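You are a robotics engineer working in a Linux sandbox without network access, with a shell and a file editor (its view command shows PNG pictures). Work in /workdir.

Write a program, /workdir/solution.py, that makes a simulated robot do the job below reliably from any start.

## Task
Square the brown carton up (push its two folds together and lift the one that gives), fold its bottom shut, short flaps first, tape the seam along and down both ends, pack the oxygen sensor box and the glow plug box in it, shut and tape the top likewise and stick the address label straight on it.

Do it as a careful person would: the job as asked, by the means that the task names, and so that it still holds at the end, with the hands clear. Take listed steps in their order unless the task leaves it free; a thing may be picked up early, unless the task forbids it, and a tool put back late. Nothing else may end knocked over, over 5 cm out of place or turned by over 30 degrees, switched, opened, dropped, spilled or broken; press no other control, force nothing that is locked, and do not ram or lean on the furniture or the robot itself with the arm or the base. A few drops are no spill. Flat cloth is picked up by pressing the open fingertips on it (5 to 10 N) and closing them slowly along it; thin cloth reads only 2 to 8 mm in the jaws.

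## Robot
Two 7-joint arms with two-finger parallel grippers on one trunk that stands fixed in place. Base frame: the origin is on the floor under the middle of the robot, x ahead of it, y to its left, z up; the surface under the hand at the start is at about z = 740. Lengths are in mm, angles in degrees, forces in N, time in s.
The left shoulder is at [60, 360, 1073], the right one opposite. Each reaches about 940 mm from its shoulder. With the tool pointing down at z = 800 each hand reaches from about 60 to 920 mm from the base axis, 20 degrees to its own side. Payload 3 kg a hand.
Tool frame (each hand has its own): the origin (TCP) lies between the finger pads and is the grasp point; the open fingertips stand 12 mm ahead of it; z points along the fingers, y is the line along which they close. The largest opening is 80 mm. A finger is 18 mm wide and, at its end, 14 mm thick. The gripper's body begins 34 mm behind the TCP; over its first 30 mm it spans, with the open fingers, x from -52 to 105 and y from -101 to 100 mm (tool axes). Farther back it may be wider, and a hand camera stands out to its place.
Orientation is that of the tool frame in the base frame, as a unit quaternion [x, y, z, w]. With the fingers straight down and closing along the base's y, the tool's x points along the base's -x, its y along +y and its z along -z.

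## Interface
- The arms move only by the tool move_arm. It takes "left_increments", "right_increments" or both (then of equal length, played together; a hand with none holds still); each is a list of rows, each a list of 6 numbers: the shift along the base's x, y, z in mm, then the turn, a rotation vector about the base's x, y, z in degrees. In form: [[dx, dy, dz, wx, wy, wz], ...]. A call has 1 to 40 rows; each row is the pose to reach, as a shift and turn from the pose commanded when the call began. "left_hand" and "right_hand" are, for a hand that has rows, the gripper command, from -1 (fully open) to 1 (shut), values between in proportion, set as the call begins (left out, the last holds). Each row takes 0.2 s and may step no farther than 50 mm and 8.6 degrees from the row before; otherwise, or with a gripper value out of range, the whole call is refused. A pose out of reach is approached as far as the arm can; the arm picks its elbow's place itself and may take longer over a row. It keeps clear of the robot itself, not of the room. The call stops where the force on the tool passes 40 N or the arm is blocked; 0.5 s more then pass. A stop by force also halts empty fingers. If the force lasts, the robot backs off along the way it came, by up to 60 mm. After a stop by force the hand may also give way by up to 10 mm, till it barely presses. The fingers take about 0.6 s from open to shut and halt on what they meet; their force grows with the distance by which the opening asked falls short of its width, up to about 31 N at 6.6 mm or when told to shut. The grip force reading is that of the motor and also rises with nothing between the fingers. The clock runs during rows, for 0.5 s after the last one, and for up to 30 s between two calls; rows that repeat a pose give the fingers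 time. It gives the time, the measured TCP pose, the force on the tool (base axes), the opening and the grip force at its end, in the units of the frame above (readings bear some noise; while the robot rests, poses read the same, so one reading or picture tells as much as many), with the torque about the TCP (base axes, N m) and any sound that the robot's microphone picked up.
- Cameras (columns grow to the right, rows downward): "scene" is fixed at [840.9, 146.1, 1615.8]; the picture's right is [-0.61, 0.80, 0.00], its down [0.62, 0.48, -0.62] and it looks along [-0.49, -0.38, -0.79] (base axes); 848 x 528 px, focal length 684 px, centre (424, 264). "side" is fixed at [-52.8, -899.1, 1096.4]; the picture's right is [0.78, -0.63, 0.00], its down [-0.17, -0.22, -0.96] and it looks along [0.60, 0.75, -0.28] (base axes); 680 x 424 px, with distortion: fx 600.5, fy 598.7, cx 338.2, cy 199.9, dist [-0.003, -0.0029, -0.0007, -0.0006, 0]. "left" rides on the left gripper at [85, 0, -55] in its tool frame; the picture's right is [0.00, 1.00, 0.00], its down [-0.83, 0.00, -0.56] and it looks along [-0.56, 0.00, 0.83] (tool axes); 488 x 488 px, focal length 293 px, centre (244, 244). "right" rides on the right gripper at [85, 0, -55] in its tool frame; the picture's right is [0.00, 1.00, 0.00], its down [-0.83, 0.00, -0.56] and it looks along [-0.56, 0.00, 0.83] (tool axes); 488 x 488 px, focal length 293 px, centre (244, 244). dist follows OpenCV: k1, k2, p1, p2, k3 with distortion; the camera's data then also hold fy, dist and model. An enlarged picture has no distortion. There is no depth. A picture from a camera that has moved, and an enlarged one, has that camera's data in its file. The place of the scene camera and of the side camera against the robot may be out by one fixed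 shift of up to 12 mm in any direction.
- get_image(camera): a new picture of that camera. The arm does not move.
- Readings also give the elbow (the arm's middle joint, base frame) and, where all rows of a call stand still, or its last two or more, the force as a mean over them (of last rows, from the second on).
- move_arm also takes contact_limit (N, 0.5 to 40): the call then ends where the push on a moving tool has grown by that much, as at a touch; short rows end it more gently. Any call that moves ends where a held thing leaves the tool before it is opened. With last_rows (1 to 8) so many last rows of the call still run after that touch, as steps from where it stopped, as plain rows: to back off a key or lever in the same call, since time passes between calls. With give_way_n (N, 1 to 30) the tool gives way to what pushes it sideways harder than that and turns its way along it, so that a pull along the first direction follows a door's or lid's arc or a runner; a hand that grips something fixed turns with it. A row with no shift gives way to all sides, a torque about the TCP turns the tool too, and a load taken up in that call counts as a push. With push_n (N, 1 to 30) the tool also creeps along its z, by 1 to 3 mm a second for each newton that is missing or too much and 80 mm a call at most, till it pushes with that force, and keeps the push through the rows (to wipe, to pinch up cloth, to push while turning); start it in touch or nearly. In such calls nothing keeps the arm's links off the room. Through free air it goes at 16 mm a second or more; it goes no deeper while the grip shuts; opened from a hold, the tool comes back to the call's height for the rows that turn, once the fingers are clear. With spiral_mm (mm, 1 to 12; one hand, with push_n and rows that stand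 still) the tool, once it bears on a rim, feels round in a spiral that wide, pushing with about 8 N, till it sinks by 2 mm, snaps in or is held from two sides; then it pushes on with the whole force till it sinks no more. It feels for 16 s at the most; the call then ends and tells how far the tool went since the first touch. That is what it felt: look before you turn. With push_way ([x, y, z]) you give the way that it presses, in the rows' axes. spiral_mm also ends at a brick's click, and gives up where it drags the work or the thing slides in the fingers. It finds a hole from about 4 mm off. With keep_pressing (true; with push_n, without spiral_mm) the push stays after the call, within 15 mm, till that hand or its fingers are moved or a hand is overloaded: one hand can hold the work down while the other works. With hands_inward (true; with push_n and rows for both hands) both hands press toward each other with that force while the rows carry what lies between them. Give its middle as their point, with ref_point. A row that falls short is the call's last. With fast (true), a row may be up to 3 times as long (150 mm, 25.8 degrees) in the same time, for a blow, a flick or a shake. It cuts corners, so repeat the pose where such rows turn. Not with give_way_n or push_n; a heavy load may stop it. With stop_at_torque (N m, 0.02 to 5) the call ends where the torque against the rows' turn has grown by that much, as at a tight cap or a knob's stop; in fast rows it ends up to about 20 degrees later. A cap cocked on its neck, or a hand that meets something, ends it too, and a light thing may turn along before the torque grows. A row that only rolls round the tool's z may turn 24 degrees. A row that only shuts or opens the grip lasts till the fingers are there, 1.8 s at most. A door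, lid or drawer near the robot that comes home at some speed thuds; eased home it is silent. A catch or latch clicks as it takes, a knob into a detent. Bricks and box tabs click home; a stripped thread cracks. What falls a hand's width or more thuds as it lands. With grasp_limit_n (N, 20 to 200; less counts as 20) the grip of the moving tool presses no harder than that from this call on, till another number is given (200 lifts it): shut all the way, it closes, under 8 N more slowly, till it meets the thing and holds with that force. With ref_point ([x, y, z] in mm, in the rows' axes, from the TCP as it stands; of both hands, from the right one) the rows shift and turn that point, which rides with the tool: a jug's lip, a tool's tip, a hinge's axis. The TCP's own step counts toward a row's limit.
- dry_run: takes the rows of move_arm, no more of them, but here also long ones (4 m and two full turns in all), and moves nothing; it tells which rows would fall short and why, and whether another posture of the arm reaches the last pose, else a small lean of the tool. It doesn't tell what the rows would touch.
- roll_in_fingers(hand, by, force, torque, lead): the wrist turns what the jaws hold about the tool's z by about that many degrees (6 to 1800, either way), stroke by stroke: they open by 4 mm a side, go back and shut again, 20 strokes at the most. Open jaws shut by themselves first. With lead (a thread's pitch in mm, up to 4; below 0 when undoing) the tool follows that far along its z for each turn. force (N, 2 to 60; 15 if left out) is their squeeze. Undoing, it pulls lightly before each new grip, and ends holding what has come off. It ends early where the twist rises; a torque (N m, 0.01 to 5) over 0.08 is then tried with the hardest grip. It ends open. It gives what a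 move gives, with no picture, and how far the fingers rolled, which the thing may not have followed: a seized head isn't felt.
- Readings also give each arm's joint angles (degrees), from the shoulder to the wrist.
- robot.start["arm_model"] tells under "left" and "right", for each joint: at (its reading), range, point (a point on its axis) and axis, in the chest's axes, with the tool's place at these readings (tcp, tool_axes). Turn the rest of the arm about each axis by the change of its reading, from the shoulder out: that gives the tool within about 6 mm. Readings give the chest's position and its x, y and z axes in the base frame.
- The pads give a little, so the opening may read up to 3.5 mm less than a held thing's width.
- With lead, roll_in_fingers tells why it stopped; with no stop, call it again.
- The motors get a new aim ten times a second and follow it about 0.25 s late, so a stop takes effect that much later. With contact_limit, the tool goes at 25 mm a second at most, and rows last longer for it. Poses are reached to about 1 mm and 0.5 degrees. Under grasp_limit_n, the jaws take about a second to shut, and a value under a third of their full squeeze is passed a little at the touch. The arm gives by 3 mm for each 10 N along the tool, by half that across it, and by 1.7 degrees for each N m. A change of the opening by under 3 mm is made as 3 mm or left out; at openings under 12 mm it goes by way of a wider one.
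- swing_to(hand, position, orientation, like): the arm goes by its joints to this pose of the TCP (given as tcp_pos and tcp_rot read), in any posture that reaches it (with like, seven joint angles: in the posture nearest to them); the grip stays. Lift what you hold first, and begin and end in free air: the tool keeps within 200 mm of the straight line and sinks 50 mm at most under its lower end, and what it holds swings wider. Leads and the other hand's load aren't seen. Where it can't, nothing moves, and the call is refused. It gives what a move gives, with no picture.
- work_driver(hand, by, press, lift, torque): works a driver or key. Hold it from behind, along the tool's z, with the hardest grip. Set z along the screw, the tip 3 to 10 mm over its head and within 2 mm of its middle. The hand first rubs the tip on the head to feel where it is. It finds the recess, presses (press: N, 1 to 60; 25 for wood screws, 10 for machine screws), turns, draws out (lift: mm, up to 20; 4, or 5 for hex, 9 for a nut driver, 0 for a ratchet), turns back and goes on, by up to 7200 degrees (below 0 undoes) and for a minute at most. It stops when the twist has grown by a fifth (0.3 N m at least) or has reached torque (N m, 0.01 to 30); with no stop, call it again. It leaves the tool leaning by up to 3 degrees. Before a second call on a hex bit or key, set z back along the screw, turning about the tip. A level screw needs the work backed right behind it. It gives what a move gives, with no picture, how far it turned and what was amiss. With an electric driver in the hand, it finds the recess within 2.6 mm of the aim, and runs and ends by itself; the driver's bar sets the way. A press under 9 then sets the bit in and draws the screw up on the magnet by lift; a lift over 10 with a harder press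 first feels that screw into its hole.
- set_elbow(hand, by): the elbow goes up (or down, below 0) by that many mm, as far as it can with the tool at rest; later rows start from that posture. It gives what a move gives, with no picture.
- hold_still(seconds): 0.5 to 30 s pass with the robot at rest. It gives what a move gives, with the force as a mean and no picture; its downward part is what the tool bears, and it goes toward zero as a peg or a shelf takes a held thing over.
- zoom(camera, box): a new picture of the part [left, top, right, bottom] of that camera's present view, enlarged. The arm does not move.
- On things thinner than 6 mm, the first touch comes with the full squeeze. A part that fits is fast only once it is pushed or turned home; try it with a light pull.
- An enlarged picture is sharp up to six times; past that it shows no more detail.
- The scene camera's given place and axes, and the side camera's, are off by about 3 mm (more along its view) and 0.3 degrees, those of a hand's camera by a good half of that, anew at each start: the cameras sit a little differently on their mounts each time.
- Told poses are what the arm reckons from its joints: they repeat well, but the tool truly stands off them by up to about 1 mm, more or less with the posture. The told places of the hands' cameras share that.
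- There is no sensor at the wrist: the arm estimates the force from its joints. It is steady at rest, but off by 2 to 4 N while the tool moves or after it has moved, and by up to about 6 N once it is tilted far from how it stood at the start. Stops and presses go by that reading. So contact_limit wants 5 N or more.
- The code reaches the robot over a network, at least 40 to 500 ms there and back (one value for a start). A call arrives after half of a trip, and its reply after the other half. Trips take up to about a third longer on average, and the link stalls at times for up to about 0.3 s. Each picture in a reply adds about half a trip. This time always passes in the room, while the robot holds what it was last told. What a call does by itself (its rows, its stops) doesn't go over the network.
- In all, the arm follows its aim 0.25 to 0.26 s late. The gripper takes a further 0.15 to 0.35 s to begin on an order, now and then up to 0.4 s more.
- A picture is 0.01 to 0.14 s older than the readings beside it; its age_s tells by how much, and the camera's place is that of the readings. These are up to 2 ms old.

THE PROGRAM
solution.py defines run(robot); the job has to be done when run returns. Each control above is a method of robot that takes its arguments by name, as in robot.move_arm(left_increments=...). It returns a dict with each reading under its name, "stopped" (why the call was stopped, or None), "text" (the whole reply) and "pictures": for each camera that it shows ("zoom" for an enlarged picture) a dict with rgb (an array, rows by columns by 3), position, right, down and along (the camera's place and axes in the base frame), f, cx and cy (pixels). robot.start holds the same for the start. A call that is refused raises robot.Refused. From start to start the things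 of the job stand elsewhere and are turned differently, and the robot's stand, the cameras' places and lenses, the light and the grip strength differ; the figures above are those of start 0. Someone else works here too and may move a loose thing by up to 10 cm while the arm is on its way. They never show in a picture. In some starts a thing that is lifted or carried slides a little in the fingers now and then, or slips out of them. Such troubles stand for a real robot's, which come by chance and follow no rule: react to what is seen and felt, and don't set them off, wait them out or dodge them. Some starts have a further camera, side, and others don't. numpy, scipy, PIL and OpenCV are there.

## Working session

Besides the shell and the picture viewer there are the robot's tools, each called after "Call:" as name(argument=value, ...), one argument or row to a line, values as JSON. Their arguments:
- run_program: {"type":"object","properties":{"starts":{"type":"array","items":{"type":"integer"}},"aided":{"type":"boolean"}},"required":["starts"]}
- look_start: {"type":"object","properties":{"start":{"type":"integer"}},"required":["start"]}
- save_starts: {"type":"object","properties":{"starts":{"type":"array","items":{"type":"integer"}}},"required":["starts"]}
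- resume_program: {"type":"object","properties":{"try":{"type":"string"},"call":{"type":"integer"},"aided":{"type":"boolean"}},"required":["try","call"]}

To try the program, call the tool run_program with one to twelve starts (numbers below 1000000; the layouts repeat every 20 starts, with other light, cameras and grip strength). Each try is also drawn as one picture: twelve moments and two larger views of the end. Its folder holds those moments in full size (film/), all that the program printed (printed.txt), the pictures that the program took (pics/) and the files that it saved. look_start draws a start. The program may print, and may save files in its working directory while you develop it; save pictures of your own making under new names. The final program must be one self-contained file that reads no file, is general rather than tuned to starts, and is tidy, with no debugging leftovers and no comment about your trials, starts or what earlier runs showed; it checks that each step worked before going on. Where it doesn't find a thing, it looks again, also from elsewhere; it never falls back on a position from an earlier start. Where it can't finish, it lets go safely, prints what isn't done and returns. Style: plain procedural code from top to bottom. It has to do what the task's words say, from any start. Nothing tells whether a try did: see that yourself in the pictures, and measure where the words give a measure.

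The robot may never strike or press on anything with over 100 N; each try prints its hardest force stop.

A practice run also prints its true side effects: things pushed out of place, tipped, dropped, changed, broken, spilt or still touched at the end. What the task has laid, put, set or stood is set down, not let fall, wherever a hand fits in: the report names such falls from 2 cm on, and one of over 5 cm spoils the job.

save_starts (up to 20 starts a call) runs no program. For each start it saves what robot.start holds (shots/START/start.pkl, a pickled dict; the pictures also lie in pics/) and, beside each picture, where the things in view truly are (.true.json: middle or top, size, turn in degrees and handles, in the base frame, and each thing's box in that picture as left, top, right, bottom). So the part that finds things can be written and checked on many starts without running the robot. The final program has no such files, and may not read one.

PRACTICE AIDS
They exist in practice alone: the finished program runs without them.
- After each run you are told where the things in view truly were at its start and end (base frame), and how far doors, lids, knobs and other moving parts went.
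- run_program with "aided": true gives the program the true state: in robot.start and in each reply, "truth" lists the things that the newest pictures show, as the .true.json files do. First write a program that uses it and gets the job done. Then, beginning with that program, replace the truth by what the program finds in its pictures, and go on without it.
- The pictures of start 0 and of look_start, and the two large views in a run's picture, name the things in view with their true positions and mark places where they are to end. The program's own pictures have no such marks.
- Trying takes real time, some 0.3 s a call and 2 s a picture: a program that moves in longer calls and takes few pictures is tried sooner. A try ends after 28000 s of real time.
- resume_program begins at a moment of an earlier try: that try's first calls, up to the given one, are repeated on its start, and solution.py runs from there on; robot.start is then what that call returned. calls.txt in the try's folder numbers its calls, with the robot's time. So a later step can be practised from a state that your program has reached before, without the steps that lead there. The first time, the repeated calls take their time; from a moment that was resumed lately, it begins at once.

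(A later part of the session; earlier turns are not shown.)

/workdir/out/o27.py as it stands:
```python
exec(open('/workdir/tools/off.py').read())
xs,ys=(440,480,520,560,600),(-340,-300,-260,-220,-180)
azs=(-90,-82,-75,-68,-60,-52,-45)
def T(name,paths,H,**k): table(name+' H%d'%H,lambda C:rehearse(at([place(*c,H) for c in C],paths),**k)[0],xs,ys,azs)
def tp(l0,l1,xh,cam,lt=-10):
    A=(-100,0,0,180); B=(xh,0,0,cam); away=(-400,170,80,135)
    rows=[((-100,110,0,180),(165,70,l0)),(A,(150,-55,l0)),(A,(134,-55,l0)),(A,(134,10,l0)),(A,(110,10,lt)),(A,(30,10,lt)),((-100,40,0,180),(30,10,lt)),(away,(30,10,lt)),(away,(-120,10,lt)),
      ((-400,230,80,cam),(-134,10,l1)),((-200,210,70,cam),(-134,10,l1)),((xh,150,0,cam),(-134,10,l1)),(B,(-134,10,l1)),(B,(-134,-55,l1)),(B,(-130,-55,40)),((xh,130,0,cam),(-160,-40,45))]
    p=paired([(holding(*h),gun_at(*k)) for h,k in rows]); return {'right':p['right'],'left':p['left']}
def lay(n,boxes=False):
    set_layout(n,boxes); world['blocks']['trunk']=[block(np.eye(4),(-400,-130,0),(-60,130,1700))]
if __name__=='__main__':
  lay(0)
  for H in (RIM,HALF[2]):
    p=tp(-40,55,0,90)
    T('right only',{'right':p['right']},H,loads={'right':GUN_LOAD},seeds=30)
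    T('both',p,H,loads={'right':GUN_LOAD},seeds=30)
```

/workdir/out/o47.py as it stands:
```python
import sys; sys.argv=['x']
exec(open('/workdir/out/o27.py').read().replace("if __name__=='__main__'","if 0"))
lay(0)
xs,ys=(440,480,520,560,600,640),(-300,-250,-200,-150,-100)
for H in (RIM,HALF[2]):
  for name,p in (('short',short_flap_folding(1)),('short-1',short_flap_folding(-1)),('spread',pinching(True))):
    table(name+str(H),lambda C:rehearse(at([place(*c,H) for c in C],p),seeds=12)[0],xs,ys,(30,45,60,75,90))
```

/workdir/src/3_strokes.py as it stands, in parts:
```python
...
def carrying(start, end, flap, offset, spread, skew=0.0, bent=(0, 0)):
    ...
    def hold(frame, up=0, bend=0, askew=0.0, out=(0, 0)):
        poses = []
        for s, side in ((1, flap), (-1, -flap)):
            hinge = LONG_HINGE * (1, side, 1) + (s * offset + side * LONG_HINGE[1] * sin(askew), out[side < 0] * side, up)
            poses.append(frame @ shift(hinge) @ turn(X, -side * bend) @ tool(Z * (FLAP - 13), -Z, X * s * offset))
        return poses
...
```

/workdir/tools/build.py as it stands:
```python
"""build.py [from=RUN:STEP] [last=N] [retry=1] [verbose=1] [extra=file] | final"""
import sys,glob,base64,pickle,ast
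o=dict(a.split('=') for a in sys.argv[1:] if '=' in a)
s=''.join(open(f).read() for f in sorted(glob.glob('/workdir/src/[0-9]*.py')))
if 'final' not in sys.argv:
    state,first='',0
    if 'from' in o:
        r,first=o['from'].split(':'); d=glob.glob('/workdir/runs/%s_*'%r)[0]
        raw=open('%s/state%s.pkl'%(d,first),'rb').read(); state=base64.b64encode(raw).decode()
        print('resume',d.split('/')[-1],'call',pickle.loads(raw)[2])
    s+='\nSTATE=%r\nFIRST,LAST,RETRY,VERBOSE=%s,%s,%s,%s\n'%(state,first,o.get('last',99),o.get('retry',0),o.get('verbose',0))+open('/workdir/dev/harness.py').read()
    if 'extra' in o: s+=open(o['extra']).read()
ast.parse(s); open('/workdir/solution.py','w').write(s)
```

```bash
cd /workdir && sed -i 's/out\[side < 0\] \* side/out[int(side < 0)] * side/' src/3_strokes.py && grep -n "out\[int" src/3_strokes.py && time python3 out/o47.py; nproc; free -m
```

```text
140:            hinge = LONG_HINGE * (1, side, 1) + (s * offset + side * LONG_HINGE[1] * sin(askew), out[int(side < 0)] * side, up)
## short137.0 3.0s cols y (-300, -250, -200, -150, -100) az (30, 45, 60, 75, 90)
440   #  # 39 11  6 |   # 10 10  7  3 |   0  1  2  1  0 |   0  0  0  0  0 |   0  0  0  0  0
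480   #  #  #  3  1 |   # 74  1  1  0 |   #  0  0  0  0 |   0  0  0  0  0 |   0  0  0  0  0
520   #  #  #  #  0 |   #  # 77  0  0 |   #  #  0  0  0 |  63  0  0  0  0 |   0  0  0  0  0
560   #  #  #  #  # |   #  #  #  #  0 |   #  #  0  0  0 |   #  0  0  0  0 |  22  0  0  0  0
600   #  #  #  #  # |   #  #  #  #  # |   #  #  #  #  0 |   #  #  0  0  0 |   #  0  0  0  0
640   #  #  #  #  # |   #  #  #  #  # |   #  #  #  #  # |   #  #  #  #  0 |   #  #  0  0  0
## short-1137.0 3.2s cols y (-300, -250, -200, -150, -100) az (30, 45, 60, 75, 90)
440   #  # 76 14 11 |   #  # 49 16  6 |  11 17 14  8  4 |   1  2  3  2  1 |   0  0  0  0  0
480   # 16  8  7  7 |   8  9  6  3  1 |   1  2  2  1  1 |   0  0  0  0  0 |   0  0  0  0  0
520   #  #  2  5  6 |  93  1  1  0  0 |   0  0  0  0  0 |   0  0  0  0  0 |   0  0  0  0  0
560   #  #  #  7  8 |   # 44  0  0  0 |  61  0  0  0  0 |   0  0  0  0  0 |   0  0  0  0  0
600   #  #  #  #  # |   #  #  #  0  0 |   #  0  0  0  0 |  92  0  0  0  0 |   0  0  0  0  0
640   #  #  #  #  # |   #  #  #  #  0 |   #  #  0  0  0 |   #  0  0  0  0 |   #  0  0  0  0
## spread137.0 2.3s cols y (-300, -250, -200, -150, -100) az (30, 45, 60, 75, 90)
440   1  0  3  1  1 |   0  0  0  1  1 |   2  4  5  0  0 |   0  2  3  2  0 |   6  1  0  0  0
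480   1  0  0  4  2 |   1  0  1  1  0 |   0  3  4  2  0 |   0  1  3  4  1 |  15  6  1  1  1
520   2  1  0  3  4 |   1  1  1  1  0 |   0  0  3  3  0 |   0  1  3  4  3 |  25 12  2  1  2
560   2  1  0  0  3 |   2  1  1  0  2 |   0  0  0  1  0 |   0  0  2  4  5 |  23 10  2  3  6
600   #  2  0  0  0 |   4  2  1  0  0 |   1  0  0  0  0 |   2  2  2  4  6 |  25 16 14  #  #
640   #  #  1  0  0 |   #  3  2  1  0 |   #  2  1  1  1 |   #  #  #  #  # |   #  #  #  #  #
## short52.3 3.1s cols y (-300, -250, -200, -150, -100) az (30, 45, 60, 75, 90)
440   #  #  #  #  # |  10 19 20 15 22 |   1  2  4 43 41 |   0  0 10 39 39 |   0  0 39 39 39
480   #  # 15 14  6 |   #  4  5  5  2 |   0  0  0  1 25 |   0  0 10 39 39 |   0  0 39 39 39
520   #  #  #  3  1 |   #  #  0  0  0 |   #  0  0  0  0 |   0  0  0  1  9 |   0  0 39 39 39
560   #  #  #  # 37 |   #  #  #  0  0 |   # 37  0  0  0 |  46  0  0  0  0 |   0  0  0  0  0
600   #  #  #  #  # |   #  #  #  #  0 |   #  # 48  0  0 |   # 19  0  0  0 |  48  0  0  0  0
640   #  #  #  #  # |   #  #  #  #  # |   #  #  # 92  0 |   #  # 78  0  0 |   #  0  0  0  0
## short-152.3 3.1s cols y (-300, -250, -200, -150, -100) az (30, 45, 60, 75, 90)
440   #  #  #  # 57 |   #  #  #  # 62 |  26 34 60 67 53 |   4  5 45 45 43 |   0  0  0  1  1
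480   #  # 41 14 39 |  22 30 24 48 45 |   5  8 30 47 42 |   0  0 39 39 39 |   0  0 18 29 29
520   # 16 10  9  9 |   6  8  7  4 19 |   0  1  6 28 39 |   0  0 39 39 39 |   0  0 39 39 39
560   #  #  5  5  8 |  70  0  0  0  0 |   0  0  0  0  4 |   0  0 16 39 39 |   0  0 39 39 39
600   #  #  #  # 33 |   #  # 21 20  0 |  74  1  1  0  0 |   0  0  0  0  0 |   0  0 35 35 35
640   #  #  #  #  # |   #  #  # 75  0 |   # 59 59  3  0 |  52  5  0  0  0 |   0  0  0  0  0
## spread52.3 2.2s cols y (-300, -250, -200, -150, -100) az (30, 45, 60, 75, 90)
440   1  1  1 11 39 |   1  2  2  2  2 |   1  1 11 92  # |   1  4  7 11 15 |  10  4  1  3  5
480   1  1  0  0 16 |   1  1  2  2  2 |   0  1  3 31 23 |   1  2  6 11 16 |  15  7  2  3  6
520   2  1  0  0  0 |   1  1  1  1  1 |   0  0  1  1  2 |   1  1  3 10 15 |  20  9  2  3  6
560   2  1  0  0  0 |   1  1  1  1  1 |   1  0  1  1  2 |   1  1  1  3 17 |  47 37 34 36 40
600   3  1  0  0  0 |   2  2  1  1  1 |   1  1  1  2  2 |  60 60 60 60 60 |   #  #  #  #  #
640   #  2  1  0  0 |  31  2  2  1  0 |  57 55 55 55 56 |   #  #  #  #  # |   #  #  #  #  #
2
               total        used        free      shared  buff/cache   available
Mem:            3984         339        3565          13         299        3645
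Swap:              0           0           0
real	0m18.809s
user	0m16.664s
sys	0m0.902s
```

```bash
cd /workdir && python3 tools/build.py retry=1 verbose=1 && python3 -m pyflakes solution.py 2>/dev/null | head
```

```text
(no output)
```

Call:
run_program(
  starts=[1,2,6,7,8,9,10,11],
  aided=true,
)

```text
start 1: the program ran to its end; ended at 1332 s after 517 calls; force stops 0; side effects: none; picture: runs/097_start1/film.png
truly, at the start (base frame, mm): brown carton middle [440.0, -226.0, 742.0], turned -86.0 degrees; oxygen sensor box middle [401.0, 19.0, 760.0], turned 117.0 degrees; brown carton inside top [395.0, -229.0, 828.0], turned -86.0 degrees; glow plug box middle [454.0, 201.0, 757.0], turned 45.0 degrees; address label middle [590.0, 38.0, 815.0], turned -65.0 degrees; label feeder middle [613.0, 49.0, 777.0], turned -65.0 degrees; brown carton left wall middle [437.0, -191.0, 749.0], turned to 2.0 degrees (shut 90.0, open 0.0); brown carton left top flap middle [527.0, -185.0, 749.0], turned to 0.0 degrees (shut 90.0, open 0.0); brown carton front top flap middle [533.0, -220.0, 742.0], turned to 0.0 degrees (shut 90.0, open 0.0); brown carton back wall middle [450.0, -396.0, 752.0], turned to 178.0 degrees (shut 90.0, open 0.0); brown carton left bottom flap middle [348.0, -197.0, 749.0], turned to 0.0 degrees (shut 90.0, open 0.0); brown carton back top flap middle [544.0, -390.0, 752.0], turned to 0.0 degrees (shut 90.0, open 0.0); brown carton front bottom flap middle [346.0, -232.0, 742.0], turned to 0.0 degrees (shut 90.0, open 0.0); brown carton back bottom flap middle [357.0, -402.0, 752.0], turned to 0.0 degrees (shut 90.0, open 0.0); brown carton right wall middle [452.0, -431.0, 745.0], turned to 2.0 degrees (shut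 90.0, open 0.0); brown carton right top flap middle [542.0, -425.0, 745.0], turned to -0.0 degrees (shut 90.0, open 0.0)
truly, at the end (base frame, mm): brown carton middle [513.0, -133.0, 792.0], turned 32.0 degrees; oxygen sensor box middle [568.0, -209.0, 764.0], turned 122.0 degrees; brown carton inside top [560.0, -206.0, 748.0], turned 32.0 degrees; glow plug box middle [566.0, -207.0, 801.0], turned -57.0 degrees; address label middle [586.0, -238.0, 845.0], turned -57.0 degrees; brown carton back top flap middle [589.0, -240.0, 843.0], turned to 90.6 degrees (shut 90.0, open 0.0); brown carton left top flap middle [494.0, -247.0, 828.0], turned to 105.3 degrees (shut 90.0, open 0.0); brown carton front top flap middle [537.0, -170.0, 843.0], turned to 90.6 degrees (shut 90.0, open 0.0); brown carton back wall middle [612.0, -276.0, 792.0], turned to 92.2 degrees (shut 90.0, open 0.0); brown carton right top flap middle [631.0, -163.0, 828.0], turned to 105.3 degrees (shut 90.0, open 0.0); brown carton left wall middle [460.0, -270.0, 792.0], turned to 87.8 degrees (shut 90.0, open 0.0); brown carton left bottom flap middle [496.0, -246.0, 748.0], turned to 92.8 degrees (shut 90.0, open 0.0); brown carton back bottom flap middle [589.0, -240.0, 742.0], turned to 90.0 degrees (shut 90.0, open 0.0); brown carton right wall middle [666.0, -139.0, 792.0], turned to 87.8 degrees (shut 90.0, open 0.0); brown carton front bottom flap middle [537.0, -170.0, 742.0], turned to 90.0 degrees (shut 90.0, open 0.0); brown carton right bottom flap middle [630.0, -164.0, 748.0], turned to 93.0 degrees (shut 90.0, open 0.0)
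truly, parts that move: brown carton left wall turns from 90 (shut) to 0 (open) degrees: 2 at the start, 2 to 135 on the way, 87.8 at the end; brown carton left top flap turns from 90 (shut) to 0 (open) degrees: 0 at the start, 0 to 172 on the way, 105.3 at the end; brown carton front top flap turns from 90 (shut) to 0 (open) degrees: 0 at the start, -12.6 to 90.6 on the way, 90.6 at the end; brown carton back wall turns from 90 (shut) to 0 (open) degrees: 178 at the start, 45 to 178 on the way, 92.2 at the end; brown carton left bottom flap turns from 90 (shut) to 0 (open) degrees: 0 at the start, 0 to 172 on the way, 92.8 at the end; brown carton back top flap turns from 90 (shut) to 0 (open) degrees: 0 at the start, -12.4 to 90.7 on the way, 90.6 at the end; brown carton front bottom flap turns from 90 (shut) to 0 (open) degrees: 0 at the start, -11.8 to 90.4 on the way, 90 at the end; brown carton back bottom flap turns from 90 (shut) to 0 (open) degrees: 0 at the start, -11.8 to 90.5 on the way, 90 at the end
DONE to 17 call 515 MB 379 cpu 205

start 2: the program ran to its end; ended at 1339 s after 535 calls; force stops 0; side effects: none; picture: runs/097_start2/film.png
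truly, at the start (base frame, mm): brown carton middle [369.0, -219.0, 742.0], turned -80.0 degrees; oxygen sensor box middle [352.0, -4.0, 760.0], turned 86.0 degrees; brown carton inside top [325.0, -227.0, 828.0], turned -80.0 degrees; glow plug box middle [427.0, 153.0, 757.0], turned -64.0 degrees; address label middle [543.0, -56.0, 815.0], turned -74.0 degrees; brown carton back wall middle [397.0, -387.0, 752.0], turned to 178.0 degrees (shut 90.0, open 0.0); brown carton right wall middle [403.0, -422.0, 745.0], turned to 2.0 degrees (shut 90.0, open 0.0); brown carton back bottom flap middle [304.0, -402.0, 752.0], turned to 0.0 degrees (shut 90.0, open 0.0); brown carton back top flap middle [489.0, -371.0, 752.0], turned to 0.0 degrees (shut 90.0, open 0.0); brown carton right bottom flap middle [314.0, -436.0, 745.0], turned to -0.0 degrees (shut 90.0, open 0.0); brown carton right top flap middle [491.0, -407.0, 745.0], turned to -0.0 degrees (shut 90.0, open 0.0); label feeder middle [568.0, -49.0, 777.0], turned -74.0 degrees; brown carton front bottom flap middle [276.0, -235.0, 742.0], turned to 0.0 degrees (shut 90.0, open 0.0); brown carton front top flap middle [461.0, -204.0, 742.0], turned to 0.0 degrees (shut 90.0, open 0.0); brown carton left wall middle [363.0, -185.0, 749.0], turned to 2.0 degrees (shut 90.0, open 0.0); brown carton left bottom flap middle [274.0, -199.0, 749.0], turned to 0.0 degrees (shut 90.0, open 0.0)
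truly, at the end (base frame, mm): brown carton middle [416.0, -231.0, 792.0], turned 51.0 degrees; oxygen sensor box middle [487.0, -287.0, 764.0], turned 141.0 degrees; brown carton inside top [483.0, -286.0, 748.0], turned 51.0 degrees; glow plug box middle [470.0, -274.0, 801.0], turned 141.0 degrees; address label middle [517.0, -305.0, 844.0], turned -38.0 degrees; brown carton back top flap middle [518.0, -312.0, 842.0], turned to 91.1 degrees (shut 90.0, open 0.0); brown carton left top flap middle [433.0, -348.0, 828.0], turned to 105.5 degrees (shut 90.0, open 0.0); brown carton front top flap middle [449.0, -258.0, 842.0], turned to 91.0 degrees (shut 90.0, open 0.0); brown carton right top flap middle [534.0, -223.0, 827.0], turned to 105.8 degrees (shut 90.0, open 0.0); brown carton back wall middle [551.0, -340.0, 792.0], turned to 90.4 degrees (shut 90.0, open 0.0); brown carton left wall middle [407.0, -380.0, 792.0], turned to 89.6 degrees (shut 90.0, open 0.0); brown carton left bottom flap middle [434.0, -346.0, 747.0], turned to 91.9 degrees (shut 90.0, open 0.0); brown carton back bottom flap middle [518.0, -312.0, 742.0], turned to 90.0 degrees (shut 90.0, open 0.0); brown carton right wall middle [560.0, -191.0, 792.0], turned to 89.6 degrees (shut 90.0, open 0.0); brown carton front bottom flap middle [449.0, -258.0, 742.0], turned to 90.0 degrees (shut 90.0, open 0.0); brown carton right bottom flap middle [533.0, -224.0, 748.0], turned to 92.9 degrees (shut 90.0, open 0.0)
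truly, parts that move: brown carton back wall turns from 90 (shut) to 0 (open) degrees: 178 at the start, 45 to 178 on the way, 90.4 at the end; brown carton right wall turns from 90 (shut) to 0 (open) degrees: 2 at the start, 2 to 135 on the way, 89.6 at the end; brown carton back bottom flap turns from 90 (shut) to 0 (open) degrees: 0 at the start, -12.2 to 90.7 on the way, 90 at the end; brown carton back top flap turns from 90 (shut) to 0 (open) degrees: 0 at the start, -12.9 to 91.2 on the way, 91.1 at the end; brown carton right bottom flap turns from 90 (shut) to 0 (open) degrees: -0 at the start, -0 to 172 on the way, 92.9 at the end; brown carton right top flap turns from 90 (shut) to 0 (open) degrees: -0 at the start, -0.1 to 172 on the way, 105.8 at the end; brown carton front bottom flap turns from 90 (shut) to 0 (open) degrees: 0 at the start, -11.8 to 90.6 on the way, 90 at the end; brown carton front top flap turns from 90 (shut) to 0 (open) degrees: 0 at the start, -13.4 to 91.1 on the way, 91 at the end
DONE to 17 call 533 MB 379 cpu 191

start 6: the program ran to its end; ended at 1160 s after 535 calls; force stops 0; side effects: none; picture: runs/097_start6/film.png
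truly, at the start (base frame, mm): brown carton middle [399.0, -164.0, 742.0], turned -76.0 degrees; oxygen sensor box middle [438.0, 59.0, 760.0], turned 5.0 degrees; brown carton inside top [356.0, -175.0, 828.0], turned -76.0 degrees; glow plug box middle [372.0, 191.0, 757.0], turned -42.0 degrees; address label middle [502.0, 220.0, 815.0], turned -104.0 degrees; brown carton back top flap middle [531.0, -306.0, 752.0], turned to 0.0 degrees (shut 90.0, open 0.0); brown carton back wall middle [440.0, -329.0, 752.0], turned to 178.0 degrees (shut 90.0, open 0.0); brown carton right top flap middle [536.0, -341.0, 745.0], turned to -0.0 degrees (shut 90.0, open 0.0); brown carton right wall middle [449.0, -363.0, 745.0], turned to 2.0 degrees (shut 90.0, open 0.0); label feeder middle [527.0, 213.0, 777.0], turned -104.0 degrees; brown carton back bottom flap middle [349.0, -352.0, 752.0], turned to 0.0 degrees (shut 90.0, open 0.0); brown carton front top flap middle [490.0, -141.0, 742.0], turned to 0.0 degrees (shut 90.0, open 0.0); brown carton right bottom flap middle [361.0, -385.0, 745.0], turned to -0.0 degrees (shut 90.0, open 0.0); brown carton left top flap middle [478.0, -108.0, 749.0], turned to 0.0 degrees (shut 90.0, open 0.0); brown carton left wall middle [390.0, -130.0, 749.0], turned to 2.0 degrees (shut 90.0, open 0.0); red tape gun middle [463.0, -541.0, 769.0], turned 14.0 degrees
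truly, at the end (base frame, mm): brown carton middle [448.0, -32.0, 792.0], turned 35.0 degrees; oxygen sensor box middle [503.0, -107.0, 764.0], turned 126.0 degrees; brown carton inside top [498.0, -102.0, 748.0], turned 35.0 degrees; glow plug box middle [503.0, -109.0, 802.0], turned 125.0 degrees; address label middle [502.0, 220.0, 815.0], turned -104.0 degrees; brown carton front top flap middle [468.0, -60.0, 869.0], turned to 52.7 degrees (shut 90.0, open 0.0); brown carton right top flap middle [562.0, -57.0, 834.0], turned to 97.1 degrees (shut 90.0, open 0.0)
truly, parts that move: brown carton back top flap turns from 90 (shut) to 0 (open) degrees: 0 at the start, -11.9 to 90.6 on the way, 52.7 at the end; brown carton back wall turns from 90 (shut) to 0 (open) degrees: 178 at the start, 45 to 178 on the way, 89.6 at the end; brown carton right top flap turns from 90 (shut) to 0 (open) degrees: -0 at the start, -0.4 to 172 on the way, 97.1 at the end; brown carton right wall turns from 90 (shut) to 0 (open) degrees: 2 at the start, 2 to 135 on the way, 90.4 at the end; brown carton back bottom flap turns from 90 (shut) to 0 (open) degrees: 0 at the start, -12.2 to 90.7 on the way, 90.4 at the end; brown carton front top flap turns from 90 (shut) to 0 (open) degrees: 0 at the start, -11.6 to 90.6 on the way, 52.7 at the end; brown carton right bottom flap turns from 90 (shut) to 0 (open) degrees: -0 at the start, -0 to 172 on the way, 94.1 at the end; brown carton left top flap turns from 90 (shut) to 0 (open) degrees: 0 at the start, 0 to 172 on the way, 97.6 at the end
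FAILED 14 tape the top Trouble(Trouble('could not find: tape gun'))

start 7: the program ran to its end; ended at 1484 s after 576 calls; force stops 0; side effects: none; picture: runs/097_start7/film.png
truly, at the start (base frame, mm): brown carton middle [370.0, -265.0, 742.0], turned -90.0 degrees; oxygen sensor box middle [257.0, 59.0, 760.0], turned 92.0 degrees; brown carton inside top [326.0, -265.0, 828.0], turned -90.0 degrees; glow plug box middle [378.0, 84.0, 757.0], turned 116.0 degrees; address label middle [485.0, -10.0, 815.0], turned -90.0 degrees; label feeder middle [511.0, -10.0, 777.0], turned -90.0 degrees; brown carton back top flap middle [464.0, -435.0, 752.0], turned to 0.0 degrees (shut 90.0, open 0.0); brown carton back wall middle [370.0, -435.0, 752.0], turned to 178.0 degrees (shut 90.0, open 0.0); brown carton front top flap middle [464.0, -265.0, 742.0], turned to 0.0 degrees (shut 90.0, open 0.0); brown carton right top flap middle [460.0, -470.0, 745.0], turned to -0.0 degrees (shut 90.0, open 0.0); brown carton left top flap middle [460.0, -230.0, 749.0], turned to 0.0 degrees (shut 90.0, open 0.0); brown carton right wall middle [370.0, -470.0, 745.0], turned to 2.0 degrees (shut 90.0, open 0.0); brown carton left wall middle [370.0, -230.0, 749.0], turned to 2.0 degrees (shut 90.0, open 0.0); brown carton back bottom flap middle [276.0, -435.0, 752.0], turned to 0.0 degrees (shut 90.0, open 0.0); brown carton right bottom flap middle [280.0, -470.0, 745.0], turned to -0.0 degrees (shut 90.0, open 0.0); brown carton front bottom flap middle [276.0, -265.0, 742.0], turned to 0.0 degrees (shut 90.0, open 0.0)
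truly, at the end (base frame, mm): brown carton middle [443.0, -192.0, 792.0], turned 38.0 degrees; oxygen sensor box middle [499.0, -253.0, 763.0], turned 130.0 degrees; brown carton inside top [497.0, -260.0, 748.0], turned 38.0 degrees; glow plug box middle [500.0, -254.0, 801.0], turned 131.0 degrees; address label middle [526.0, -285.0, 844.0], turned -51.0 degrees; brown carton back top flap middle [528.0, -292.0, 843.0], turned to 90.7 degrees (shut 90.0, open 0.0); brown carton left top flap middle [435.0, -308.0, 828.0], turned to 105.5 degrees (shut 90.0, open 0.0); brown carton front top flap middle [470.0, -226.0, 843.0], turned to 90.7 degrees (shut 90.0, open 0.0); brown carton right top flap middle [562.0, -210.0, 828.0], turned to 105.4 degrees (shut 90.0, open 0.0); brown carton back wall middle [554.0, -325.0, 792.0], turned to 91.5 degrees (shut 90.0, open 0.0); brown carton left wall middle [403.0, -335.0, 792.0], turned to 88.5 degrees (shut 90.0, open 0.0); brown carton left bottom flap middle [437.0, -307.0, 748.0], turned to 92.6 degrees (shut 90.0, open 0.0); brown carton back bottom flap middle [528.0, -292.0, 742.0], turned to 90.0 degrees (shut 90.0, open 0.0); brown carton right wall middle [594.0, -183.0, 792.0], turned to 88.5 degrees (shut 90.0, open 0.0); brown carton front bottom flap middle [470.0, -226.0, 742.0], turned to 90.0 degrees (shut 90.0, open 0.0); brown carton right bottom flap middle [561.0, -211.0, 748.0], turned to 92.6 degrees (shut 90.0, open 0.0)
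truly, parts that move: brown carton back top flap turns from 90 (shut) to 0 (open) degrees: 0 at the start, -12.1 to 90.8 on the way, 90.7 at the end; brown carton back wall turns from 90 (shut) to 0 (open) degrees: 178 at the start, 45 to 178 on the way, 91.5 at the end; brown carton front top flap turns from 90 (shut) to 0 (open) degrees: 0 at the start, -12.5 to 90.8 on the way, 90.7 at the end; brown carton right top flap turns from 90 (shut) to 0 (open) degrees: -0 at the start, -0.2 to 172 on the way, 105.4 at the end; brown carton left top flap turns from 90 (shut) to 0 (open) degrees: 0 at the start, 0 to 172 on the way, 105.5 at the end; brown carton right wall turns from 90 (shut) to 0 (open) degrees: 2 at the start, 2 to 135 on the way, 88.5 at the end; brown carton left wall turns from 90 (shut) to 0 (open) degrees: 2 at the start, 2 to 135 on the way, 88.5 at the end; brown carton back bottom flap turns from 90 (shut) to 0 (open) degrees: 0 at the start, -11.6 to 90.5 on the way, 90 at the end
DONE to 17 call 572 MB 379 cpu 201

start 8: the program ran to its end; ended at 1106 s after 463 calls; force stops 2, the hardest at 40 N; side effects: none; picture: runs/097_start8/film.png
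truly, at the start (base frame, mm): brown carton middle [475.0, -160.0, 742.0], turned -98.0 degrees; oxygen sensor box middle [307.0, 109.0, 760.0], turned -113.0 degrees; brown carton inside top [431.0, -153.0, 828.0], turned -98.0 degrees; glow plug box middle [407.0, 259.0, 757.0], turned 89.0 degrees; address label middle [488.0, 201.0, 815.0], turned -87.0 degrees; label feeder middle [513.0, 202.0, 777.0], turned -87.0 degrees; leaflet middle [725.0, -158.0, 873.0], turned -93.0 degrees; brown carton back top flap middle [544.0, -341.0, 752.0], turned to 0.0 degrees (shut 90.0, open 0.0); brown carton front top flap middle [568.0, -173.0, 742.0], turned to 0.0 degrees (shut 90.0, open 0.0); brown carton left top flap middle [569.0, -138.0, 749.0], turned to 0.0 degrees (shut 90.0, open 0.0); brown carton back wall middle [451.0, -328.0, 752.0], turned to 178.0 degrees (shut 90.0, open 0.0); brown carton left wall middle [480.0, -125.0, 749.0], turned to 2.0 degrees (shut 90.0, open 0.0); brown carton back bottom flap middle [358.0, -314.0, 752.0], turned to 0.0 degrees (shut 90.0, open 0.0); brown carton front bottom flap middle [382.0, -146.0, 742.0], turned to 0.0 degrees (shut 90.0, open 0.0); brown carton left bottom flap middle [391.0, -112.0, 749.0], turned to 0.0 degrees (shut 90.0, open 0.0); brown carton right bottom flap middle [357.0, -350.0, 745.0], turned to -0.0 degrees (shut 90.0, open 0.0)
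truly, at the end (base frame, mm): brown carton middle [392.0, -2.0, 792.0], turned 52.0 degrees; oxygen sensor box middle [469.0, -62.0, 764.0], turned -37.0 degrees; brown carton inside top [461.0, -55.0, 748.0], turned 52.0 degrees; glow plug box middle [468.0, -60.0, 801.0], turned -37.0 degrees; address label middle [500.0, -77.0, 845.0], turned -37.0 degrees; brown carton back top flap middle [497.0, -79.0, 843.0], turned to 90.5 degrees (shut 90.0, open 0.0); brown carton left top flap middle [413.0, -116.0, 834.0], turned to 97.1 degrees (shut 90.0, open 0.0); brown carton front top flap middle [426.0, -28.0, 843.0], turned to 90.5 degrees (shut 90.0, open 0.0); brown carton right top flap middle [510.0, 8.0, 835.0], turned to 96.0 degrees (shut 90.0, open 0.0); brown carton back wall middle [531.0, -106.0, 792.0], turned to 91.1 degrees (shut 90.0, open 0.0); brown carton left wall middle [387.0, -150.0, 792.0], turned to 88.9 degrees (shut 90.0, open 0.0); brown carton left bottom flap middle [413.0, -116.0, 747.0], turned to 92.4 degrees (shut 90.0, open 0.0); brown carton back bottom flap middle [497.0, -79.0, 742.0], turned to 90.1 degrees (shut 90.0, open 0.0); brown carton right wall middle [536.0, 43.0, 792.0], turned to 88.9 degrees (shut 90.0, open 0.0); brown carton front bottom flap middle [426.0, -28.0, 742.0], turned to 90.1 degrees (shut 90.0, open 0.0); brown carton right bottom flap middle [510.0, 8.0, 748.0], turned to 92.7 degrees (shut 90.0, open 0.0)
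truly, parts that move: brown carton back top flap turns from 90 (shut) to 0 (open) degrees: 0 at the start, -12.1 to 90.5 on the way, 90.5 at the end; brown carton front top flap turns from 90 (shut) to 0 (open) degrees: 0 at the start, -12.1 to 90.6 on the way, 90.5 at the end; brown carton left top flap turns from 90 (shut) to 0 (open) degrees: 0 at the start, 0 to 172 on the way, 97.1 at the end; brown carton back wall turns from 90 (shut) to 0 (open) degrees: 178 at the start, 45 to 178 on the way, 91.1 at the end; brown carton left wall turns from 90 (shut) to 0 (open) degrees: 2 at the start, 2 to 135 on the way, 88.9 at the end; brown carton back bottom flap turns from 90 (shut) to 0 (open) degrees: 0 at the start, -11.8 to 90.6 on the way, 90.1 at the end; brown carton front bottom flap turns from 90 (shut) to 0 (open) degrees: 0 at the start, -12 to 90.6 on the way, 90.1 at the end; brown carton left bottom flap turns from 90 (shut) to 0 (open) degrees: 0 at the start, 0 to 172 on the way, 92.4 at the end
DONE to 17 call 460 MB 379 cpu 141

start 9: the program ran to its end; ended at 652 s after 363 calls; force stops 0; side effects: none; picture: runs/097_start9/film.png
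truly, at the start (base frame, mm): oxygen sensor box middle [407.0, 32.0, 760.0], turned 18.0 degrees; brown carton inside top [361.0, -188.0, 828.0], turned -69.0 degrees; glow plug box middle [496.0, 181.0, 757.0], turned 22.0 degrees; address label middle [650.0, 31.0, 815.0], turned -98.0 degrees; brown carton back wall middle [465.0, -329.0, 752.0], turned to 178.0 degrees (shut 90.0, open 0.0); brown carton right wall middle [478.0, -362.0, 745.0], turned to 2.0 degrees (shut 90.0, open 0.0); brown carton back top flap middle [552.0, -295.0, 752.0], turned to 0.0 degrees (shut 90.0, open 0.0); label feeder middle [676.0, 27.0, 777.0], turned -98.0 degrees; brown carton right top flap middle [561.0, -329.0, 745.0], turned to -0.0 degrees (shut 90.0, open 0.0); brown carton back bottom flap middle [378.0, -364.0, 752.0], turned to 0.0 degrees (shut 90.0, open 0.0); brown carton right bottom flap middle [394.0, -395.0, 745.0], turned to -0.0 degrees (shut 90.0, open 0.0); red tape gun middle [506.0, -531.0, 769.0], turned 11.0 degrees; brown carton front top flap middle [490.0, -137.0, 742.0], turned to 0.0 degrees (shut 90.0, open 0.0); brown carton front bottom flap middle [315.0, -206.0, 742.0], turned to 0.0 degrees (shut 90.0, open 0.0); brown carton left wall middle [390.0, -139.0, 749.0], turned to 2.0 degrees (shut 90.0, open 0.0); brown carton left top flap middle [474.0, -106.0, 749.0], turned to 0.0 degrees (shut 90.0, open 0.0)
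truly, at the end (base frame, mm): brown carton middle [412.0, -63.0, 876.0], turned -141.0 degrees; oxygen sensor box middle [407.0, 32.0, 760.0], turned 18.0 degrees; brown carton inside top [467.0, -130.0, 921.0], turned -141.0 degrees; glow plug box middle [496.0, 181.0, 757.0], turned 22.0 degrees; address label middle [650.0, 31.0, 815.0], turned -98.0 degrees; brown carton front bottom flap middle [439.0, -96.0, 927.0], turned to 90.7 degrees (shut 90.0, open 0.0); brown carton left bottom flap middle [528.0, -80.0, 918.0], turned to 97.0 degrees (shut 90.0, open 0.0); brown carton left wall middle [561.0, -53.0, 876.0], turned to 89.9 degrees (shut 90.0, open 0.0); brown carton back bottom flap middle [495.0, -164.0, 927.0], turned to 90.7 degrees (shut 90.0, open 0.0); brown carton right bottom flap middle [406.0, -180.0, 918.0], turned to 97.0 degrees (shut 90.0, open 0.0)
truly, parts that move: brown carton back wall turns from 90 (shut) to 0 (open) degrees: 178 at the start, 45 to 178 on the way, 90.1 at the end; brown carton right wall turns from 90 (shut) to 0 (open) degrees: 2 at the start, 2 to 135 on the way, 89.9 at the end; brown carton back top flap turns from 90 (shut) to 0 (open) degrees: 0 at the start, -1 to 1.7 on the way, 1.1 at the end; brown carton right top flap turns from 90 (shut) to 0 (open) degrees: -0 at the start, -0 to -0 on the way, 0 at the end; brown carton back bottom flap turns from 90 (shut) to 0 (open) degrees: 0 at the start, -12.1 to 90.7 on the way, 90.7 at the end; brown carton right bottom flap turns from 90 (shut) to 0 (open) degrees: -0 at the start, -0 to 172 on the way, 97 at the end; brown carton front top flap turns from 90 (shut) to 0 (open) degrees: 0 at the start, -0.1 to 1.5 on the way, 1.4 at the end; brown carton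 front bottom flap turns from 90 (shut) to 0 (open) degrees: 0 at the start, -11.7 to 90.7 on the way, 90.7 at the end
FAILED 6 tape the bottom Trouble(Trouble('could not find: tape gun'))

start 10: the program ran to its end; ended at 1168 s after 479 calls; force stops 0; side effects: order carton back top is still touched; order carton front top is still touched; picture: runs/097_start10/film.png
truly, at the start (base frame, mm): oxygen sensor box middle [509.0, 26.0, 760.0], turned -41.0 degrees; brown carton inside top [406.0, -203.0, 828.0], turned -67.0 degrees; glow plug box middle [555.0, 184.0, 757.0], turned -22.0 degrees; address label middle [698.0, -22.0, 815.0], turned -112.0 degrees; brown carton back wall middle [515.0, -342.0, 752.0], turned to 178.0 degrees (shut 90.0, open 0.0); brown carton back bottom flap middle [429.0, -379.0, 752.0], turned to 0.0 degrees (shut 90.0, open 0.0); brown carton right wall middle [529.0, -374.0, 745.0], turned to 2.0 degrees (shut 90.0, open 0.0); brown carton right bottom flap middle [446.0, -410.0, 745.0], turned to -0.0 degrees (shut 90.0, open 0.0); brown carton back top flap middle [601.0, -304.0, 752.0], turned to 0.0 degrees (shut 90.0, open 0.0); brown carton front bottom flap middle [361.0, -223.0, 742.0], turned to 0.0 degrees (shut 90.0, open 0.0); brown carton right top flap middle [611.0, -338.0, 745.0], turned to -0.0 degrees (shut 90.0, open 0.0); brown carton left wall middle [433.0, -154.0, 749.0], turned to 2.0 degrees (shut 90.0, open 0.0); brown carton left bottom flap middle [351.0, -189.0, 749.0], turned to 0.0 degrees (shut 90.0, open 0.0); brown carton front top flap middle [534.0, -148.0, 742.0], turned to 0.0 degrees (shut 90.0, open 0.0); brown carton left top flap middle [516.0, -118.0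, 749.0], turned to 0.0 degrees (shut 90.0, open 0.0); label feeder middle [722.0, -32.0, 777.0], turned -112.0 degrees
truly, at the end (base frame, mm): brown carton middle [475.0, -221.0, 793.0], turned 66.0 degrees; oxygen sensor box middle [570.0, -258.0, 764.0], turned 157.0 degrees; brown carton inside top [555.0, -256.0, 748.0], turned 66.0 degrees; glow plug box middle [573.0, -259.0, 806.0], turned -24.0 degrees; address label middle [698.0, -22.0, 815.0], turned -112.0 degrees; brown carton back top flap middle [644.0, -293.0, 885.0], turned to -12.1 degrees (shut 90.0, open 0.0); brown carton front top flap middle [473.0, -220.0, 887.0], turned to -2.9 degrees (shut 90.0, open 0.0); brown carton right top flap middle [588.0, -182.0, 828.0], turned to 105.5 degrees (shut 90.0, open 0.0); brown carton left top flap middle [523.0, -328.0, 828.0], turned to 105.5 degrees (shut 90.0, open 0.0); brown carton right wall middle [604.0, -143.0, 793.0], turned to 89.3 degrees (shut 90.0, open 0.0); brown carton back wall middle [635.0, -289.0, 792.0], turned to 90.7 degrees (shut 90.0, open 0.0); brown carton left wall middle [507.0, -367.0, 793.0], turned to 89.3 degrees (shut 90.0, open 0.0); brown carton right bottom flap middle [587.0, -183.0, 748.0], turned to 92.5 degrees (shut 90.0, open 0.0); brown carton left bottom flap middle [523.0, -327.0, 748.0], turned to 92.6 degrees (shut 90.0, open 0.0); brown carton front bottom flap middle [515.0, -238.0, 742.0], turned to 90.2 degrees (shut 90.0, open 0.0); brown carton back bottom flap middle [595.0, -271.0, 742.0], turned to 90.2 degrees (shut 90.0, open 0.0)
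truly, parts that move: brown carton back wall turns from 90 (shut) to 0 (open) degrees: 178 at the start, 45 to 178 on the way, 90.7 at the end; brown carton back bottom flap turns from 90 (shut) to 0 (open) degrees: 0 at the start, -11.9 to 90.7 on the way, 90.2 at the end; brown carton right wall turns from 90 (shut) to 0 (open) degrees: 2 at the start, 2 to 135 on the way, 89.3 at the end; brown carton right bottom flap turns from 90 (shut) to 0 (open) degrees: -0 at the start, -0.1 to 172 on the way, 92.5 at the end; brown carton back top flap turns from 90 (shut) to 0 (open) degrees: 0 at the start, -12.4 to 3 on the way, -12.1 at the end; brown carton front bottom flap turns from 90 (shut) to 0 (open) degrees: 0 at the start, -11.6 to 90.6 on the way, 90.2 at the end; brown carton right top flap turns from 90 (shut) to 0 (open) degrees: -0 at the start, -0 to 172 on the way, 105.5 at the end; brown carton left wall turns from 90 (shut) to 0 (open) degrees: 2 at the start, 2 to 135 on the way, 89.3 at the end
FAILED 13 fold the long top flaps Trouble(Trouble('a flap is not between the fingers'))

start 11: the program ran to its end; ended at 1124 s after 463 calls; force stops 0; side effects: none; picture: runs/097_start11/film.png
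truly, at the start (base frame, mm): brown carton middle [528.0, -79.0, 742.0], turned -74.0 degrees; oxygen sensor box middle [412.0, 158.0, 760.0], turned -156.0 degrees; brown carton inside top [485.0, -91.0, 828.0], turned -74.0 degrees; glow plug box middle [393.0, 301.0, 757.0], turned -35.0 degrees; address label middle [589.0, 176.0, 815.0], turned -69.0 degrees; brown carton back top flap middle [664.0, -217.0, 752.0], turned to 0.0 degrees (shut 90.0, open 0.0); brown carton right top flap middle [669.0, -252.0, 745.0], turned to -0.0 degrees (shut 90.0, open 0.0); brown carton back wall middle [573.0, -242.0, 752.0], turned to 178.0 degrees (shut 90.0, open 0.0); leaflet middle [860.0, -107.0, 873.0], turned -93.0 degrees; brown carton front top flap middle [618.0, -53.0, 742.0], turned to 0.0 degrees (shut 90.0, open 0.0); brown carton right wall middle [583.0, -276.0, 745.0], turned to 2.0 degrees (shut 90.0, open 0.0); brown carton left top flap middle [605.0, -21.0, 749.0], turned to 0.0 degrees (shut 90.0, open 0.0); brown carton left wall middle [518.0, -45.0, 749.0], turned to 2.0 degrees (shut 90.0, open 0.0); label feeder middle [613.0, 185.0, 777.0], turned -69.0 degrees; brown carton back bottom flap middle [483.0, -267.0, 752.0], turned to 0.0 degrees (shut 90.0, open 0.0); brown carton right bottom flap middle [496.0, -300.0, 745.0], turned to -0.0 degrees (shut 90.0, open 0.0)
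truly, at the end (base frame, mm): brown carton middle [537.0, 43.0, 792.0], turned 29.0 degrees; oxygen sensor box middle [586.0, -44.0, 764.0], turned 121.0 degrees; brown carton inside top [579.0, -33.0, 748.0], turned 29.0 degrees; glow plug box middle [588.0, -46.0, 801.0], turned -59.0 degrees; address label middle [603.0, -65.0, 845.0], turned -60.0 degrees; brown carton back top flap middle [602.0, -70.0, 843.0], turned to 90.6 degrees (shut 90.0, open 0.0); brown carton left top flap middle [511.0, -71.0, 834.0], turned to 97.5 degrees (shut 90.0, open 0.0); brown carton front top flap middle [558.0, 5.0, 843.0], turned to 90.6 degrees (shut 90.0, open 0.0); brown carton right top flap middle [649.0, 6.0, 834.0], turned to 97.1 degrees (shut 90.0, open 0.0); brown carton back wall middle [623.0, -108.0, 792.0], turned to 90.5 degrees (shut 90.0, open 0.0); brown carton left wall middle [474.0, -92.0, 792.0], turned to 89.5 degrees (shut 90.0, open 0.0); brown carton left bottom flap middle [511.0, -71.0, 748.0], turned to 93.0 degrees (shut 90.0, open 0.0); brown carton back bottom flap middle [602.0, -70.0, 742.0], turned to 90.2 degrees (shut 90.0, open 0.0); brown carton right wall middle [686.0, 27.0, 792.0], turned to 89.5 degrees (shut 90.0, open 0.0); brown carton front bottom flap middle [558.0, 5.0, 742.0], turned to 90.2 degrees (shut 90.0, open 0.0); brown carton right bottom flap middle [649.0, 6.0, 748.0], turned to 92.8 degrees (shut 90.0, open 0.0)
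truly, parts that move: brown carton back top flap turns from 90 (shut) to 0 (open) degrees: 0 at the start, -12.2 to 90.7 on the way, 90.6 at the end; brown carton right top flap turns from 90 (shut) to 0 (open) degrees: -0 at the start, -0.1 to 172 on the way, 97.1 at the end; brown carton back wall turns from 90 (shut) to 0 (open) degrees: 178 at the start, 45 to 178 on the way, 90.5 at the end; brown carton front top flap turns from 90 (shut) to 0 (open) degrees: 0 at the start, -11.7 to 90.7 on the way, 90.6 at the end; brown carton right wall turns from 90 (shut) to 0 (open) degrees: 2 at the start, 2 to 135 on the way, 89.5 at the end; brown carton left top flap turns from 90 (shut) to 0 (open) degrees: 0 at the start, 0 to 172 on the way, 97.5 at the end; brown carton left wall turns from 90 (shut) to 0 (open) degrees: 2 at the start, 2 to 135 on the way, 89.5 at the end; brown carton back bottom flap turns from 90 (shut) to 0 (open) degrees: 0 at the start, -11.7 to 90.6 on the way, 90.2 at the end
DONE to 17 call 459 MB 379 cpu 163
```

```bash
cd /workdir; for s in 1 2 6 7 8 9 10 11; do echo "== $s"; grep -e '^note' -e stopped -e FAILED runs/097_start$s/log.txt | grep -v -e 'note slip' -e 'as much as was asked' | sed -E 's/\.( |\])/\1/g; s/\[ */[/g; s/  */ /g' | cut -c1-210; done
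```

```text
== 1
note direct room -3
note trouble: a flap is not between the fingers
note trouble: a flap is not between the fingers
note direct room 5
== 2
note direct room -7
note trouble: a flap is not between the fingers
note trouble: a flap is not between the fingers
note trouble: a flap is not between the fingers
note direct room -2
== 6
note direct room -19
 #350 move_ L[471 58 1226] F[1 0 -0] o80 R[435 -569 1002] F[-2 2 2] o0.0 ['heard: thud', 'stopped in row 12 (right hand): the held thing left the tool; the commanded pose is now the measured one'] [-0.3 -0.2 -0
note trouble: stopped in row 12 (right hand): the held thing left the tool; the commanded pose is now the measured one
note trouble: could not find: tape gun
note trouble: could not find: tape gun
note trouble: could not find: tape gun
note trouble: could not find: tape gun
FAILED 14 tape the top Trouble(Trouble('could not find: tape gun'))
== 7
note direct room -16
note trouble: a flap is not between the fingers
note trouble: a short flap did not stay down
note the right hand drew back only in part: a pose was out of reach
note trouble: a flap is not between the fingers
note trouble: a short flap did not stay down
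note the right hand drew back only in part: a pose was out of reach
note direct room -4
== 8
note direct room 13
note direct room -10
note direct room 10
 #277 move_ L[406 278 780] F[-2 1 3] o80 R[411 -328 1234] F[2 2 1] o80.1 ['stopped in row 8 (left hand): the force on the tool passed its limit at 40 N (the readings are from after the stop); the commanded pose
note trouble: stopped in row 8 (left hand): the force on the tool passed its limit at 40 N (the readings are from after the stop); the commanded pose is now the measured one
 #294 move_ L[405 279 779] F[0 2 -1] o80 R[412 -326 1234] F[-2 1 -0] o80.1 ['stopped in row 8 (left hand): the force on the tool passed its limit at 40 N (the readings are from after the stop); the commanded po
note trouble: stopped in row 8 (left hand): the force on the tool passed its limit at 40 N (the readings are from after the stop); the commanded pose is now the measured one
note direct room -30
note direct room 5
== 9
note MOVED #25 red tape gun [506.0, -531.0, 769.0] 11.0 -> [504.0, -536.0, 769.0] 12.0 0
note direct room -29
note direct room -9
 #179 move_ L[476 -34 1052] F[-2 1 1] o14 R[472 -563 940] F[-0 -2 1] o0.0 ['heard: thud', 'stopped in row 4 (right hand): the held thing left the tool; the commanded pose is now the measured one'] [0.3 -0.2 0 ]
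note trouble: stopped in row 4 (right hand): the held thing left the tool; the commanded pose is now the measured one
note trouble: could not find: tape gun
note trouble: could not find: tape gun
note trouble: could not find: tape gun
note trouble: could not find: tape gun
FAILED 6 tape the bottom Trouble(Trouble('could not find: tape gun'))
== 10
note direct room -20
 #281 move_ L[575 178 978] F[-0 0 -1] o32 R[380 -347 1283] F[0 1 1] o79.9 ['heard: thud', 'stopped in row 11 (left hand): the held thing left the tool; the commanded pose is now the measured one'] 
note trouble: stopped in row 11 (left hand): the held thing left the tool; the commanded pose is now the measured one
note trouble: a flap is not between the fingers
note trouble: a flap is not between the fingers
note trouble: a short flap did not stay down
note trouble: a flap is not between the fingers
note trouble: a flap is not between the fingers
FAILED 13 fold the long top flaps Trouble(Trouble('a flap is not between the fingers'))
== 11
note direct room -16
 #346 move_ L[517 185 1182] F[2 2 0] o80 R[535 -510 867] F[2 -1 0] o0.0 ['stopped in row 6 (right hand): the held thing left the tool; the commanded pose is now the measured one'] [0 -0.1 0.1] 
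note trouble: stopped in row 6 (right hand): the held thing left the tool; the commanded pose is now the measured one
note direct room -22
note direct room -8
```

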